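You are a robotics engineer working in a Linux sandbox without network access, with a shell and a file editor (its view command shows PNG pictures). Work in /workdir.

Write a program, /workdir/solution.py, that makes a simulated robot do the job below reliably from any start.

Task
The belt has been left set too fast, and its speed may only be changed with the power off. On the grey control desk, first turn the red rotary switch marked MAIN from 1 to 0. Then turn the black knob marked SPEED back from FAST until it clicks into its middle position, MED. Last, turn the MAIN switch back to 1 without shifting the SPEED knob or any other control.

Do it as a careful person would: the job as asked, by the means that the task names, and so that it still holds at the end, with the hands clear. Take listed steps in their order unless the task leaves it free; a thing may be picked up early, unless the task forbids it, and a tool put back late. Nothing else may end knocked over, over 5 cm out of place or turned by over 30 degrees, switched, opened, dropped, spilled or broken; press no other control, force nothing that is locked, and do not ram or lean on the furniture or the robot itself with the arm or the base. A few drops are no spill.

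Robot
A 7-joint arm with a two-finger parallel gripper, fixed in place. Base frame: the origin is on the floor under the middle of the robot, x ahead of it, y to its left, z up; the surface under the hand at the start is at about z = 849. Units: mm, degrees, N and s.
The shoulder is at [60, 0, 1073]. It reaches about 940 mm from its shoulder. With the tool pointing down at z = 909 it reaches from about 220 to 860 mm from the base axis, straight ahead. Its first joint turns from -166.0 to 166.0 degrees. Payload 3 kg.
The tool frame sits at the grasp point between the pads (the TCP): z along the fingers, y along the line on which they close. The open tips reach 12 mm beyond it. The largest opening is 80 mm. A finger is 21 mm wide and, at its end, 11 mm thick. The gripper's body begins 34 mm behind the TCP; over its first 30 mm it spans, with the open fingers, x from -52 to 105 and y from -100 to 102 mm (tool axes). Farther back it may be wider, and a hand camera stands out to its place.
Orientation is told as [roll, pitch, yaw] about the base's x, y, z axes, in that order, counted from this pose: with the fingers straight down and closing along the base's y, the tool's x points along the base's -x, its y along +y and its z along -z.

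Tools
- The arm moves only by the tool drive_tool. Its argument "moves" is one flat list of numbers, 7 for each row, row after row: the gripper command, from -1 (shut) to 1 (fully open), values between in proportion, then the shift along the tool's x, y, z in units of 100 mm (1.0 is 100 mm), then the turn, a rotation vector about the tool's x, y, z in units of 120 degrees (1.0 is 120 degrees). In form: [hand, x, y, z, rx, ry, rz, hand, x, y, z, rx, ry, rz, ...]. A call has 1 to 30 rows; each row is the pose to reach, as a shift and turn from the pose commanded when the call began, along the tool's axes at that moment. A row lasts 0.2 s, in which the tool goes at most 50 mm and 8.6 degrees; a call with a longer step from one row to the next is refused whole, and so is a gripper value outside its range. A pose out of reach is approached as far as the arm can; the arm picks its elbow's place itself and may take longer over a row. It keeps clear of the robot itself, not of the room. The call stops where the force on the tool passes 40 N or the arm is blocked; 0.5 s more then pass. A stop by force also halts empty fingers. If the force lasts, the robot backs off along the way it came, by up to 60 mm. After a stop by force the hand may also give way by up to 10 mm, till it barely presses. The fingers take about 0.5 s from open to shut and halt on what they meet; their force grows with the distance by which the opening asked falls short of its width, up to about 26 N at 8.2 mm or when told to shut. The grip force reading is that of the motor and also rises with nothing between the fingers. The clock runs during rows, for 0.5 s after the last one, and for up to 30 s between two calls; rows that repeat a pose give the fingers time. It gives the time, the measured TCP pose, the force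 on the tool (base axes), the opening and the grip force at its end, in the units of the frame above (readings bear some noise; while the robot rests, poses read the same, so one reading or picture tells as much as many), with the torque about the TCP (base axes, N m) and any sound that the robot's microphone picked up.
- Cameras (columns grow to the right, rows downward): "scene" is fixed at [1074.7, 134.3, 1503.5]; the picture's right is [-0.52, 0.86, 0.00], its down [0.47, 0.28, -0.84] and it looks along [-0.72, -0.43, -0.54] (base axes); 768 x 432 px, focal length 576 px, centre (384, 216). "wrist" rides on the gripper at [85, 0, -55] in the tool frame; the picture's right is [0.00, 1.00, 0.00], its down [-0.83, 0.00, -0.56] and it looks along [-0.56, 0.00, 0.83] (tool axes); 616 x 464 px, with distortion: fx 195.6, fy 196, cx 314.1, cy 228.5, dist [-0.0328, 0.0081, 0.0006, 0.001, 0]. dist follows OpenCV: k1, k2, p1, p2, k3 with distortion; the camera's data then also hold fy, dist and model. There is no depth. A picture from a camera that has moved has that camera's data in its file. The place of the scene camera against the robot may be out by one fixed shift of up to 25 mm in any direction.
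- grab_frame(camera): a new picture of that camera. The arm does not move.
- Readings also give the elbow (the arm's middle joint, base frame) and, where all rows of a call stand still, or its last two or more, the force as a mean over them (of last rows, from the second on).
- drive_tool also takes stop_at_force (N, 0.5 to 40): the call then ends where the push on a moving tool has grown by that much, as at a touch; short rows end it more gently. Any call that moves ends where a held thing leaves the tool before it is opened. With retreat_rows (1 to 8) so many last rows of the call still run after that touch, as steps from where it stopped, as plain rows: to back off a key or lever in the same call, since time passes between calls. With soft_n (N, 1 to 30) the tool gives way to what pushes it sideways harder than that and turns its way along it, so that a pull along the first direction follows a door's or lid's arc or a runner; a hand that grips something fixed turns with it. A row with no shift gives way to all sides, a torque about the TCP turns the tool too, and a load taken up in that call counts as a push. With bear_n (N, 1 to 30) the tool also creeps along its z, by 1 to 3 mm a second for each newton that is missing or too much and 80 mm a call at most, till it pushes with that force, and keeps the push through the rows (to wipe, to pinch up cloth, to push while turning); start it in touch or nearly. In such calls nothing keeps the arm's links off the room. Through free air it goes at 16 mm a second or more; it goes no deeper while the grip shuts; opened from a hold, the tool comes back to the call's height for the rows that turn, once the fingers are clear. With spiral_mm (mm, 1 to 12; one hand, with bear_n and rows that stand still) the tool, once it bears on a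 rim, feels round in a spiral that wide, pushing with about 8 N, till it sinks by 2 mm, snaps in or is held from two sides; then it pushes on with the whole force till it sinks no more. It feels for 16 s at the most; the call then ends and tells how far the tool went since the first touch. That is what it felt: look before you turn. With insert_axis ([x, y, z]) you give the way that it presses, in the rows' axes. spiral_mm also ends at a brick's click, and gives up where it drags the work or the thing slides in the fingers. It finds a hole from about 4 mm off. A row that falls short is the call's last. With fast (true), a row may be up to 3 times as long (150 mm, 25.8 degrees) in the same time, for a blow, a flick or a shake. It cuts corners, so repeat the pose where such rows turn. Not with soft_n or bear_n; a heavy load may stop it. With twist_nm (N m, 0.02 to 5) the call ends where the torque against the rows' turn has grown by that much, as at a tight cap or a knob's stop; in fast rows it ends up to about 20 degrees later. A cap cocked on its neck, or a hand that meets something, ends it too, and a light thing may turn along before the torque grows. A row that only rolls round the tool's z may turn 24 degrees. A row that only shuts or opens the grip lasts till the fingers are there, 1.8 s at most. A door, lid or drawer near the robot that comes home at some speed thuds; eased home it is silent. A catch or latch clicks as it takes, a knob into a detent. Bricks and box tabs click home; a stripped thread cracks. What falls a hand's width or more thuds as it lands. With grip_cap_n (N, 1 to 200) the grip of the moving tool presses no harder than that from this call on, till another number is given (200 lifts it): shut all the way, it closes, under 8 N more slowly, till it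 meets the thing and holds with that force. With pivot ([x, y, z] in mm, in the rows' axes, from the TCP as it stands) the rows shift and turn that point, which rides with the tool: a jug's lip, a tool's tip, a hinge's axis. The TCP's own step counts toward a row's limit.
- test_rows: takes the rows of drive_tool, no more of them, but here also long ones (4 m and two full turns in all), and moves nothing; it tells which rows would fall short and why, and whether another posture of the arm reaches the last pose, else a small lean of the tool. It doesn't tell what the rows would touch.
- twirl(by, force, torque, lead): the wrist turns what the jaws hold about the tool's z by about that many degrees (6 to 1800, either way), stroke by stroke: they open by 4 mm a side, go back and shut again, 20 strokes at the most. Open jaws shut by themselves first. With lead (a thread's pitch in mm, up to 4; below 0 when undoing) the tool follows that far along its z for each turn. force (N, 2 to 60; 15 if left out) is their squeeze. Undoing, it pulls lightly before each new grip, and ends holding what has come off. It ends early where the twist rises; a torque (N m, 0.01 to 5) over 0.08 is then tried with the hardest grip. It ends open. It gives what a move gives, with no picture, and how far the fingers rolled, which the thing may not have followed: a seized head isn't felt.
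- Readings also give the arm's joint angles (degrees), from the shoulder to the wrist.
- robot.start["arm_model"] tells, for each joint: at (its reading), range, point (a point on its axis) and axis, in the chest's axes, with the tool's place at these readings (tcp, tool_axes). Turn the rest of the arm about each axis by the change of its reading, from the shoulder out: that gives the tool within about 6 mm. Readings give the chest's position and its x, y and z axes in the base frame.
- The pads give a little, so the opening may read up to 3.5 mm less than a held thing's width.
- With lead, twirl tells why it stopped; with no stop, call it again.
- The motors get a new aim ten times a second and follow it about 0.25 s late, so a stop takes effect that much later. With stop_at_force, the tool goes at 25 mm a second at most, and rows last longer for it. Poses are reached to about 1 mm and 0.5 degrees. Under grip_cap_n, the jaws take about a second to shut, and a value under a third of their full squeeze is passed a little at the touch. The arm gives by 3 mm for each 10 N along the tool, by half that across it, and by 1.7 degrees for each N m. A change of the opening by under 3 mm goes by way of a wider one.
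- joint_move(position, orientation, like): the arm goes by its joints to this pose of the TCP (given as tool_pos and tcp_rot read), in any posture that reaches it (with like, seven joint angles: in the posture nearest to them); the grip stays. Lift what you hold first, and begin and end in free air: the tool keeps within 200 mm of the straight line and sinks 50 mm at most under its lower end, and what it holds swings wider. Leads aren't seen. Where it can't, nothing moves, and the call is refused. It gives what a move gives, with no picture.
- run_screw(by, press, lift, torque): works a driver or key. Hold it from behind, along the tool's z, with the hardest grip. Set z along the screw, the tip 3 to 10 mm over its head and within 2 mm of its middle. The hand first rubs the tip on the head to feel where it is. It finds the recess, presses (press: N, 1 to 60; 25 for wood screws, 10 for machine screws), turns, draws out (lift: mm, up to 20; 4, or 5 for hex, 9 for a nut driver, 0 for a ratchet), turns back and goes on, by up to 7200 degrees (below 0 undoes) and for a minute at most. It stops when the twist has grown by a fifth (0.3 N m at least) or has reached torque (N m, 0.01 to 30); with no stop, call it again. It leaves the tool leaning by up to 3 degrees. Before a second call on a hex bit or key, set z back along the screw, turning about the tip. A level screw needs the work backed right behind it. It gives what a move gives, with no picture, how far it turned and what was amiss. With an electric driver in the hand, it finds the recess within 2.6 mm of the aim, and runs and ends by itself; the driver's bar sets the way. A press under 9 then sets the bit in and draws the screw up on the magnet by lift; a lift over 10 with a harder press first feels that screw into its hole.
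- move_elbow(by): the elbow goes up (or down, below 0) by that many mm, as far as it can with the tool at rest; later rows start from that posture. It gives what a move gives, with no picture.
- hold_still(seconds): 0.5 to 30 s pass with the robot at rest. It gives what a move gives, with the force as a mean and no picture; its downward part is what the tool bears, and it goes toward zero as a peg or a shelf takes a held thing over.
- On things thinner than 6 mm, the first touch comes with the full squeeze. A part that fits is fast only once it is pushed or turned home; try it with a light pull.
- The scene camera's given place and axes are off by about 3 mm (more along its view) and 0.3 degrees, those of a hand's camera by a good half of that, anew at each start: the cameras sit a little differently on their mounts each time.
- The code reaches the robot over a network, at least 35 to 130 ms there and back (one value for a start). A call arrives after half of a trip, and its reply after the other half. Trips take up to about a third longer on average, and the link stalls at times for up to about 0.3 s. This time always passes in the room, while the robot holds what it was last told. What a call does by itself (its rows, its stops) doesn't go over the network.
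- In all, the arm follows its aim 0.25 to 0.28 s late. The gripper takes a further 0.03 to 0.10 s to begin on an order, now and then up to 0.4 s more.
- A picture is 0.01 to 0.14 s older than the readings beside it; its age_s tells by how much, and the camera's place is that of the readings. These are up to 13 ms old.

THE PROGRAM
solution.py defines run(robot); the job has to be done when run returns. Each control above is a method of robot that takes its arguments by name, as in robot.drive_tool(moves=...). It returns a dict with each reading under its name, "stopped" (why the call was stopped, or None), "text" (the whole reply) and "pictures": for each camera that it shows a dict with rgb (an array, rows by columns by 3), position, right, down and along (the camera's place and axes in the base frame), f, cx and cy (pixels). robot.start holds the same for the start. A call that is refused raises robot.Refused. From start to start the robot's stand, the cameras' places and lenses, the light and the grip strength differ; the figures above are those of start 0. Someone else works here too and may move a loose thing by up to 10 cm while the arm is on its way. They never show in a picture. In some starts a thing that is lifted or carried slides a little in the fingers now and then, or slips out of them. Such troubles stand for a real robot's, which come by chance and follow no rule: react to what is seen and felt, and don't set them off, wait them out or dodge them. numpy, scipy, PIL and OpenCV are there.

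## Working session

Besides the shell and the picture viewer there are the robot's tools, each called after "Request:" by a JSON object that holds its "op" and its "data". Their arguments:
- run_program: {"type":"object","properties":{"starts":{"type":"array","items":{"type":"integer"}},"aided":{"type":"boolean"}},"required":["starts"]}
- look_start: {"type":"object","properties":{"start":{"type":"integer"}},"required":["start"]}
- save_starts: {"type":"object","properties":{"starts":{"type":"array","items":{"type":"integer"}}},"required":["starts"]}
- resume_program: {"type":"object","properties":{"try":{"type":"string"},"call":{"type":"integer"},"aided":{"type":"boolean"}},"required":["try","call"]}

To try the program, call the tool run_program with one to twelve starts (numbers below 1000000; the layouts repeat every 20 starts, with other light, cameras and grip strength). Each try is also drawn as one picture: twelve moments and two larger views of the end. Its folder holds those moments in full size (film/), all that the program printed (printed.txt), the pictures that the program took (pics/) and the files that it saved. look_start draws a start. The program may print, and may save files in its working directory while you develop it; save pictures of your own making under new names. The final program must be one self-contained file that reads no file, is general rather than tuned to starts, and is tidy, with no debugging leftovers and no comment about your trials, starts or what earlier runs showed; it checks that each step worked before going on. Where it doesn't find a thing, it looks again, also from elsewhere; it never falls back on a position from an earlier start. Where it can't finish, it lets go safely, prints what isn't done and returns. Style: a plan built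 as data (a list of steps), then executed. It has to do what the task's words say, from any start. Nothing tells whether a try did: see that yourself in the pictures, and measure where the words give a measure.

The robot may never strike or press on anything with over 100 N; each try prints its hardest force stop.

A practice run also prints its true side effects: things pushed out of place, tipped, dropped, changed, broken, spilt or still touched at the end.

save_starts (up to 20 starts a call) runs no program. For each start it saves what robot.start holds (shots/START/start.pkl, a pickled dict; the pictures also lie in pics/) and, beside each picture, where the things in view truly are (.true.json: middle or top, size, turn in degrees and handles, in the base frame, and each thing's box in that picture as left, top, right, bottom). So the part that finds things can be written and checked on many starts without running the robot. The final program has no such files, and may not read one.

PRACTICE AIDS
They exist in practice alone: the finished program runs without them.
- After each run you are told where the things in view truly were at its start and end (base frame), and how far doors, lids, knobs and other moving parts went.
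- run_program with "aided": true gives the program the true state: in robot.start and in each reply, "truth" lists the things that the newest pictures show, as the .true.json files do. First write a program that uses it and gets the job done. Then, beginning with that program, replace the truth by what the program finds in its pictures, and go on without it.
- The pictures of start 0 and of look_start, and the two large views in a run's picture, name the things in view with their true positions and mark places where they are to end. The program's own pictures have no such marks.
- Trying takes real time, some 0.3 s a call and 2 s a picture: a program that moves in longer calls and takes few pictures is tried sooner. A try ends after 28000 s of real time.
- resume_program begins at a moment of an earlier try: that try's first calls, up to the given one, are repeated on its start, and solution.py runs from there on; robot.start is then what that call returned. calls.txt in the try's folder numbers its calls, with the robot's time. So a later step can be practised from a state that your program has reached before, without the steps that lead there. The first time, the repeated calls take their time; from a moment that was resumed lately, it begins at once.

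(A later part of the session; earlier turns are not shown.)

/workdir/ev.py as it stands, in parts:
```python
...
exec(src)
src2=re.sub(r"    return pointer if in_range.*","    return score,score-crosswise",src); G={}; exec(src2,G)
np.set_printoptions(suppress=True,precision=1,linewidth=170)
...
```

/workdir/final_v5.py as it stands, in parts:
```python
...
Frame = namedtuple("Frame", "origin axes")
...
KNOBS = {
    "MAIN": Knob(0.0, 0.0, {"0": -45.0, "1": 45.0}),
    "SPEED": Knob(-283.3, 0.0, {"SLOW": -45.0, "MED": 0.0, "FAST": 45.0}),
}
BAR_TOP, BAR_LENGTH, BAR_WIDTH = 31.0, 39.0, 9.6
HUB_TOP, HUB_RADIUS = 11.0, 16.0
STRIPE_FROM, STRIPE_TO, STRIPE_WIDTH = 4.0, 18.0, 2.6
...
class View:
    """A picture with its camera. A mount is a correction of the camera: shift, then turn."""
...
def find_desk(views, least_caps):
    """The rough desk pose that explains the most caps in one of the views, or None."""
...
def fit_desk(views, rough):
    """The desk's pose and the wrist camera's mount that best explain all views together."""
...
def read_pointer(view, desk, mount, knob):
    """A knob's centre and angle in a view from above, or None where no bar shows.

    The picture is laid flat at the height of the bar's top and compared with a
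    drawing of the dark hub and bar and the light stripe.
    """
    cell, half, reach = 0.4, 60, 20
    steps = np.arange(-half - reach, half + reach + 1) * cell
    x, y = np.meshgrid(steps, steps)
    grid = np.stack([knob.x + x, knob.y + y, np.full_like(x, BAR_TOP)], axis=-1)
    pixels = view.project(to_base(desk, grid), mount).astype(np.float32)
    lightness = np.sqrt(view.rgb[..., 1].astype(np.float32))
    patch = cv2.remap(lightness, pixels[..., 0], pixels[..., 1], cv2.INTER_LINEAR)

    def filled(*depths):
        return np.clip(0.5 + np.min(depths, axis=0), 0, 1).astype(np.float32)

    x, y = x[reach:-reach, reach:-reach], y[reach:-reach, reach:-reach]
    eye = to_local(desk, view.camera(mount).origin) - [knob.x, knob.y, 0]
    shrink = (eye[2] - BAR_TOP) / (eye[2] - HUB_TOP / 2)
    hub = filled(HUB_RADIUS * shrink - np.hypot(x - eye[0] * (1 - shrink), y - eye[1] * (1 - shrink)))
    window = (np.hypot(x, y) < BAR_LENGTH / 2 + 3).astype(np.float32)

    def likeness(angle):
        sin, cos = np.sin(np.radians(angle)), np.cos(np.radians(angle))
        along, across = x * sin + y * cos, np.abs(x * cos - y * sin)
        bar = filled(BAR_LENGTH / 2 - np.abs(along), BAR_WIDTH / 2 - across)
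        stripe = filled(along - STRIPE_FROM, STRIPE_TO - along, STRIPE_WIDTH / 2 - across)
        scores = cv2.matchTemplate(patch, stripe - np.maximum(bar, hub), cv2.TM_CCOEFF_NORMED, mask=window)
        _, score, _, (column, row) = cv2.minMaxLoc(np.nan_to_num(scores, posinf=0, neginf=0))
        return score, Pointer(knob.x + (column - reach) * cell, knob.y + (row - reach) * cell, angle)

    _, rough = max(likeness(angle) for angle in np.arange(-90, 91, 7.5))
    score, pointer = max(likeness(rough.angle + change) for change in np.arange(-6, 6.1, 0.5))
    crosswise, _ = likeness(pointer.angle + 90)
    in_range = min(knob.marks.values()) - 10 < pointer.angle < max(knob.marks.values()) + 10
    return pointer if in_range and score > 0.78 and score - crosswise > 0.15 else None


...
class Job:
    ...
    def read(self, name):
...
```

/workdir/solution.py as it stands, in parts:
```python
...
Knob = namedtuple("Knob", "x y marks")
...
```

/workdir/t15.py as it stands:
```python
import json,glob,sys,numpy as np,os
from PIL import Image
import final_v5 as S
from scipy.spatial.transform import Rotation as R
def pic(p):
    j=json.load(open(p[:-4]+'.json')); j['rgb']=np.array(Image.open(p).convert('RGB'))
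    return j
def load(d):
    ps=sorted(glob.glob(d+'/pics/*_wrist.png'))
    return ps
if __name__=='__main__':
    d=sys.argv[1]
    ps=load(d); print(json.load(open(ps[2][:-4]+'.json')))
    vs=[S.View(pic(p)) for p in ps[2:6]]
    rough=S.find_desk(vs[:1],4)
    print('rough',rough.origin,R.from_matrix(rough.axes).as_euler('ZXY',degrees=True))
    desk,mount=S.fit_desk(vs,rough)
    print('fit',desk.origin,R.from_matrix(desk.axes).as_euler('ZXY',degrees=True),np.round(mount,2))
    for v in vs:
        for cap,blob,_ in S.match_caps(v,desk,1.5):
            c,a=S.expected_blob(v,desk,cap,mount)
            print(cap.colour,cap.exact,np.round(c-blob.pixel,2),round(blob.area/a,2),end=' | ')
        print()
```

View /workdir/v/flat.png

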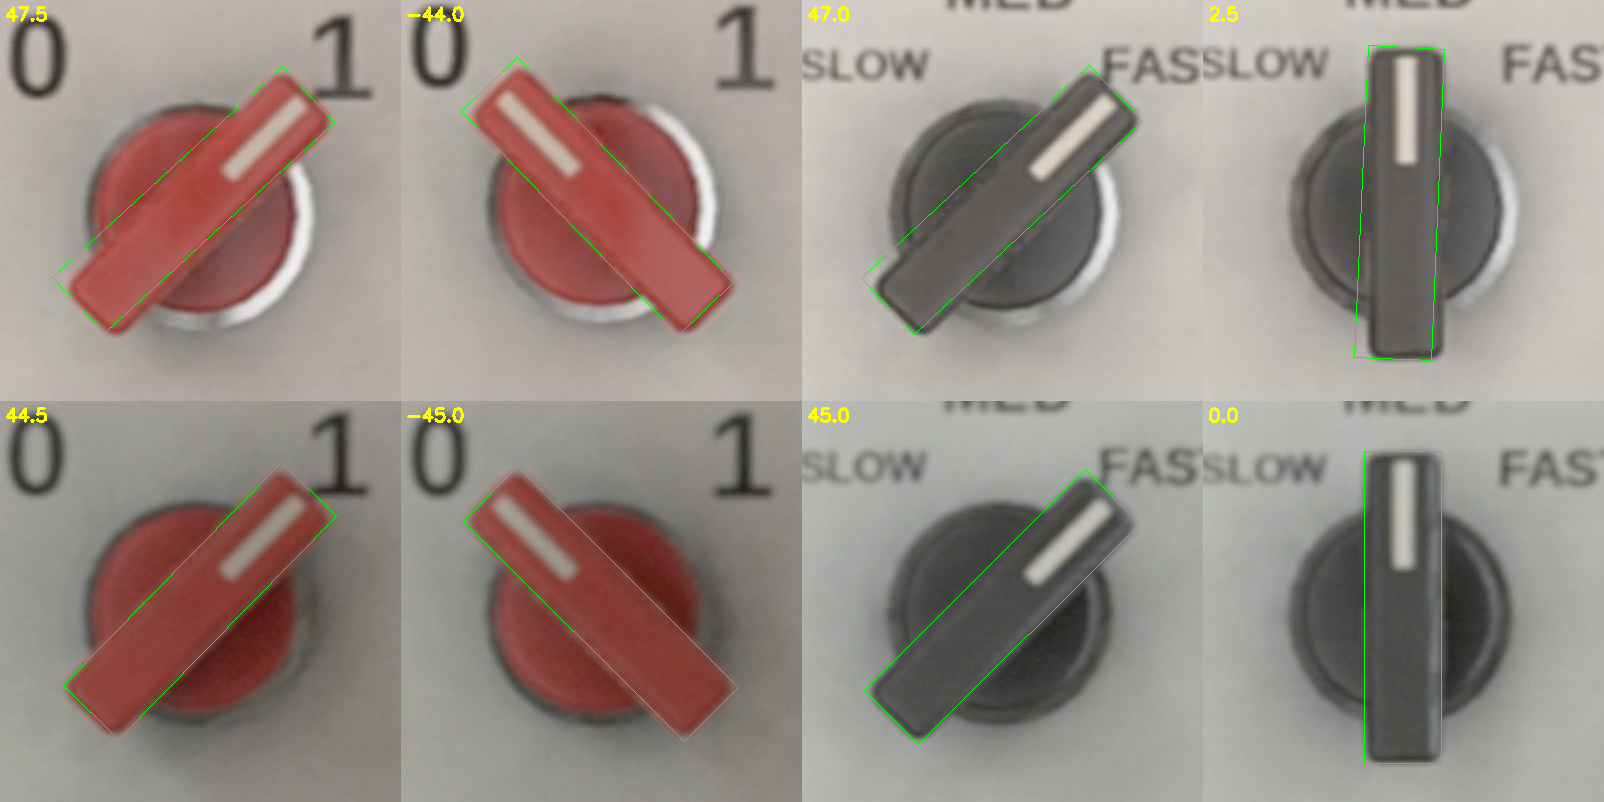

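```bash
cd /workdir && cat > t18.py <<'E'
from t15 import *
import pickle
from multiprocessing import Pool
SEQ=list(zip(['MAIN','MAIN','SPEED','SPEED','MAIN','MAIN','SPEED'],[45,-45,45,0,-45,45,0]))
def one(d):
    ps=load(d)
    if len(ps)<11: return []
    try:
        vs=[S.View(pic(p)) for p in ps[-11:]]
        rough=S.find_desk(vs[:1],4)
        desk,mount=S.fit_desk(vs[:4],rough)
    except Exception as e:
        return []
    return [(d,p,tuple(desk),mount,k,a) for p,(k,a) in zip(ps[-7:],SEQ)]
if __name__=='__main__':
    ds=sorted(glob.glob('runs/*'))
    with Pool() as P: r=P.map(one,ds)
    r=[x for y in r for x in y]
    pickle.dump(r,open('knobs.pk','wb'));print(len(r),len(r)//7,sorted({x[0][5:] for x in r}))
E
python3 t18.py
python3 - <<'E'
s=open('/workdir/final_v5.py').read()
s=s.replace("HUB_TOP, HUB_RADIUS = 11.0, 16.0","HUB_TOP, HUB_RADIUS, RING_WIDTH = 11.0, 14.0, 4.5")
s=s.replace('''    drawing of the dark hub and bar and the light stripe.
''','''    drawing of the dark hub and bar and the light stripe. The chrome ring round
    the hub may glint or be dark, so it is left out.
''')
s=s.replace('''    hub = filled(HUB_RADIUS * shrink - np.hypot(x - eye[0] * (1 - shrink), y - eye[1] * (1 - shrink)))
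    window = (np.hypot(x, y) < BAR_LENGTH / 2 + 3).astype(np.float32)
''','''    off_hub = np.hypot(x - eye[0] * (1 - shrink), y - eye[1] * (1 - shrink)) - HUB_RADIUS * shrink
    hub, ring = filled(-off_hub), filled(off_hub, RING_WIDTH - off_hub)
    disc = filled(BAR_LENGTH / 2 + 3 - np.hypot(x, y))
''')
s=s.replace('''        scores = cv2.matchTemplate(patch, stripe''','''        window = disc * np.maximum(bar, 1 - ring)
        scores = cv2.matchTemplate(patch, stripe''')
open('/workdir/final_v6.py','w').write(s)
E
cd /workdir && cat > t19.py <<'E'
import importlib,sys,pickle,numpy as np,types,re
from t15 import pic
from multiprocessing import Pool
def mod(f,**kw):
    s=open(f).read().replace("return pointer if in_range and score > 0.78 and score - crosswise > 0.15 else None","return pointer,score,score-crosswise")
    s=re.sub(r"return pointer if in_range.*","return pointer,score,score-crosswise",s)
    m=types.ModuleType('m');exec(s,m.__dict__);m.__dict__.update(kw);return m
K=pickle.load(open('knobs.pk','rb'))
def ev(a):
    f,kw,i=a
    m=mod(f,**kw);d,p,desk,mount,k,ang=K[i]
    pt,sc,cr=m.read_pointer(m.View(pic(p)),m.Frame(*desk),mount,m.KNOBS[k])
    return pt.angle-ang,pt.x-m.KNOBS[k].x,pt.y,sc,cr
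def report(f,**kw):
    with Pool() as P: r=np.array(P.map(ev,[(f,kw,i) for i in range(len(K))]))
    ok=np.abs(r[:,0])<10
    print(f,kw,'n',ok.sum(),'/',len(r),'ang sd %.2f max %.1f  xy max %.1f  score min %.2f p5 %.2f cross min %.2f'%(r[ok,0].std(),np.abs(r[ok,0]).max(),np.abs(r[ok,1:3]).max(),r[ok,3].min(),np.percentile(r[ok,3],5),r[ok,4].min()))
    print('   worst',[(K[i][1][5:],r[i,0]) for i in np.argsort(-np.abs(r[:,0]))[:6]])
    return r
if __name__=='__main__':
    report('final_v5.py');report('final_v6.py');report('final_v6.py',HUB_RADIUS=13.5,RING_WIDTH=4.0)
E
OMP_NUM_THREADS=1 timeout 560 python3 t19.py
```

```text
238 34 ['004_start1', '004_start11', '004_start12', '004_start13', '004_start14', '004_start2', '004_start3', '004_start4', '005_start12', '005_start13', '005_start14', '005_start17', '010_start10', '010_start106', '010_start108', '010_start114', '010_start117', '010_start2020', '010_start2034', '010_start2037', '011_start106', '011_start108', '011_start17', '029_start3017', '029_start3030', '029_start3154', '029_start3277', '029_start3506', '029_start3662', '035_start3017', '035_start3046', '035_start3397', '035_start3422', '035_start3506']
final_v5.py {} n 206 / 238 ang sd 0.72 max 2.5  xy max 1.6  score min 0.86 p5 0.87 cross min 0.22
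   worst [('004_start1/pics/027_wrist.png', np.float64(141.0)), ('004_start11/pics/028_wrist.png', np.float64(141.0)), ('004_start12/pics/027_wrist.png', np.float64(141.0)), ('004_start13/pics/027_wrist.png', np.float64(141.0)), ('004_start14/pics/027_wrist.png', np.float64(141.0)), ('004_start4/pics/027_wrist.png', np.float64(141.0))]
final_v6.py {} n 206 / 238 ang sd 0.57 max 3.0  xy max 1.6  score min 0.90 p5 0.92 cross min 0.19
   worst [('004_start1/pics/027_wrist.png', np.float64(141.0)), ('004_start11/pics/028_wrist.png', np.float64(141.0)), ('004_start12/pics/027_wrist.png', np.float64(141.0)), ('004_start13/pics/027_wrist.png', np.float64(141.0)), ('004_start14/pics/027_wrist.png', np.float64(141.0)), ('004_start4/pics/027_wrist.png', np.float64(141.0))]
final_v6.py {'HUB_RADIUS': 13.5, 'RING_WIDTH': 4.0} n 206 / 238 ang sd 0.49 max 2.5  xy max 1.6  score min 0.89 p5 0.91 cross min 0.20
   worst [('004_start1/pics/027_wrist.png', np.float64(141.0)), ('004_start11/pics/028_wrist.png', np.float64(141.0)), ('004_start12/pics/027_wrist.png', np.float64(141.0)), ('004_start13/pics/027_wrist.png', np.float64(141.0)), ('004_start14/pics/027_wrist.png', np.float64(141.0)), ('004_start4/pics/027_wrist.png', np.float64(141.0))]
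```

```bash
cd /workdir && python3 - <<'E'
import pickle
K=pickle.load(open('knobs.pk','rb'));K=[k for k in K if '/004_' not in k[0]];pickle.dump(K,open('knobs.pk','wb'));print(len(K))
E
cat > t20.py <<'E'
from t19 import *
report('final_v5.py')
for h,w in [(14,4.5),(13.5,4.0),(13,4),(13,5),(13.5,3.5)]: report('final_v6.py',HUB_RADIUS=h,RING_WIDTH=w)
E
OMP_NUM_THREADS=1 timeout 570 python3 t20.py | sed 's/np.float64//g; s/\/pics//g; s/_wrist.png//g'
```

```text
182
final_v5.py {} n 182 / 182 ang sd 0.68 max 2.5  xy max 1.6  score min 0.87 p5 0.88 cross min 0.22
   worst [('035_start3046/025', (2.5)), ('035_start3046/052', (2.5)), ('035_start3046/067', (2.5)), ('005_start12/044', (-2.0)), ('035_start3046/040', (2.0)), ('029_start3017/053', (-2.0))]
final_v6.py {'HUB_RADIUS': 14, 'RING_WIDTH': 4.5} n 182 / 182 ang sd 0.46 max 1.5  xy max 1.6  score min 0.90 p5 0.93 cross min 0.19
   worst [('010_start2037/045', (-1.5)), ('010_start2037/057', (-1.5)), ('035_start3017/069', (-1.5)), ('029_start3277/064', (-1.5)), ('010_start114/057', (-1.0)), ('010_start106/059', (-1.0))]
final_v6.py {'HUB_RADIUS': 13.5, 'RING_WIDTH': 4.0} n 182 / 182 ang sd 0.45 max 1.5  xy max 1.6  score min 0.90 p5 0.92 cross min 0.20
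   worst [('010_start2037/045', (-1.5)), ('010_start2037/057', (-1.5)), ('035_start3017/069', (-1.5)), ('029_start3277/064', (-1.5)), ('010_start114/057', (-1.0)), ('010_start114/043', (-1.0))]
final_v6.py {'HUB_RADIUS': 13, 'RING_WIDTH': 4} n 182 / 182 ang sd 0.44 max 1.5  xy max 1.6  score min 0.89 p5 0.91 cross min 0.21
   worst [('010_start2037/045', (-1.5)), ('010_start2037/057', (-1.5)), ('029_start3277/064', (-1.5)), ('005_start12/044', (-1.0)), ('010_start114/057', (-1.0)), ('010_start114/043', (-1.0))]
final_v6.py {'HUB_RADIUS': 13, 'RING_WIDTH': 5} n 182 / 182 ang sd 0.44 max 1.5  xy max 1.6  score min 0.90 p5 0.92 cross min 0.20
   worst [('010_start2037/057', (-1.5)), ('029_start3277/064', (-1.5)), ('035_start3017/069', (-1.5)), ('005_start12/044', (-1.0)), ('010_start114/057', (-1.0)), ('029_start3017/053', (-1.0))]
final_v6.py {'HUB_RADIUS': 13.5, 'RING_WIDTH': 3.5} n 182 / 182 ang sd 0.44 max 1.5  xy max 1.6  score min 0.90 p5 0.91 cross min 0.21
   worst [('010_start2037/045', (-1.5)), ('010_start2037/057', (-1.5)), ('029_start3277/064', (-1.5)), ('005_start12/044', (-1.0)), ('010_start114/057', (-1.0)), ('010_start114/043', (-1.0))]
```

```bash
cd /workdir && sed -i 's/HUB_TOP, HUB_RADIUS, RING_WIDTH = 11.0, 14.0, 4.5/HUB_TOP, HUB_RADIUS, RING_WIDTH = 11.0, 13.5, 4.0/' final_v6.py && cat > t21.py <<'E'
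from t19 import *
import final_v6 as S
def neg(i):
    d,p,desk,mount,k,ang=K[i];v=S.View(pic(p));kn=S.KNOBS[k];out=[]
    sgn=-1 if k=='MAIN' else 1
    for dx,dy in [(70.8,0),(-70.8,0),(sgn*35,0),(0,30),(0,-25),(sgn*18,0),(0,-15)]:
        r=S.read_pointer(v,S.Frame(*desk),mount,S.Knob(kn.x+dx,kn.y+dy,kn.marks))
        if r is not None: out.append((p[5:],dx,dy,np.round(r,1).tolist(),ang))
    return out
if __name__=='__main__':
    idx=list(range(0,len(K),3))
    with Pool() as P: r=sum(P.map(neg,idx),[])
    print(len(idx)*7,'wrong places;',len(r),'accepted',r[:10])
E
OMP_NUM_THREADS=1 timeout 570 python3 t21.py; sed -n '/^def read_pointer/,/^# Moving/p' final_v6.py
```

```text
427 wrong places; 0 accepted []
def read_pointer(view, desk, mount, knob):
    """A knob's centre and angle in a view from above, or None where no bar shows.

    The picture is laid flat at the height of the bar's top and compared with a
    drawing of the dark hub and bar and the light stripe. The chrome ring round
    the hub may glint or be dark, so it is left out.
    """
    cell, half, reach = 0.4, 60, 20
    steps = np.arange(-half - reach, half + reach + 1) * cell
    x, y = np.meshgrid(steps, steps)
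    grid = np.stack([knob.x + x, knob.y + y, np.full_like(x, BAR_TOP)], axis=-1)
    pixels = view.project(to_base(desk, grid), mount).astype(np.float32)
    lightness = np.sqrt(view.rgb[..., 1].astype(np.float32))
    patch = cv2.remap(lightness, pixels[..., 0], pixels[..., 1], cv2.INTER_LINEAR)

    def filled(*depths):
        return np.clip(0.5 + np.min(depths, axis=0), 0, 1).astype(np.float32)

    x, y = x[reach:-reach, reach:-reach], y[reach:-reach, reach:-reach]
    eye = to_local(desk, view.camera(mount).origin) - [knob.x, knob.y, 0]
    shrink = (eye[2] - BAR_TOP) / (eye[2] - HUB_TOP / 2)
    off_hub = np.hypot(x - eye[0] * (1 - shrink), y - eye[1] * (1 - shrink)) - HUB_RADIUS * shrink
    hub, ring = filled(-off_hub), filled(off_hub, RING_WIDTH - off_hub)
    disc = filled(BAR_LENGTH / 2 + 3 - np.hypot(x, y))

    def likeness(angle):
        sin, cos = np.sin(np.radians(angle)), np.cos(np.radians(angle))
        along, across = x * sin + y * cos, np.abs(x * cos - y * sin)
        bar = filled(BAR_LENGTH / 2 - np.abs(along), BAR_WIDTH / 2 - across)
        stripe = filled(along - STRIPE_FROM, STRIPE_TO - along, STRIPE_WIDTH / 2 - across)
        window = disc * np.maximum(bar, 1 - ring)
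        scores = cv2.matchTemplate(patch, stripe - np.maximum(bar, hub), cv2.TM_CCOEFF_NORMED, mask=window)
        _, score, _, (column, row) = cv2.minMaxLoc(np.nan_to_num(scores, posinf=0, neginf=0))
        return score, Pointer(knob.x + (column - reach) * cell, knob.y + (row - reach) * cell, angle)

    _, rough = max(likeness(angle) for angle in np.arange(-90, 91, 7.5))
    score, pointer = max(likeness(rough.angle + change) for change in np.arange(-6, 6.1, 0.5))
    crosswise, _ = likeness(pointer.angle + 90)
    in_range = min(knob.marks.values()) - 10 < pointer.angle < max(knob.marks.values()) + 10
    return pointer if in_range and score > 0.78 and score - crosswise > 0.15 else None


# Moving
```

```bash
cd /workdir && cp final_v6.py solution.py && python3 -m pyflakes solution.py 2>&1 | head; awk 'length>120' solution.py | wc -l; grep -n "truth\|open(\|pickle" solution.py; md5sum solution.py
```

```text
python3.13: No module named pyflakes
0
7526fcaa4dea03023cdafcc832a79e71  solution.py
```

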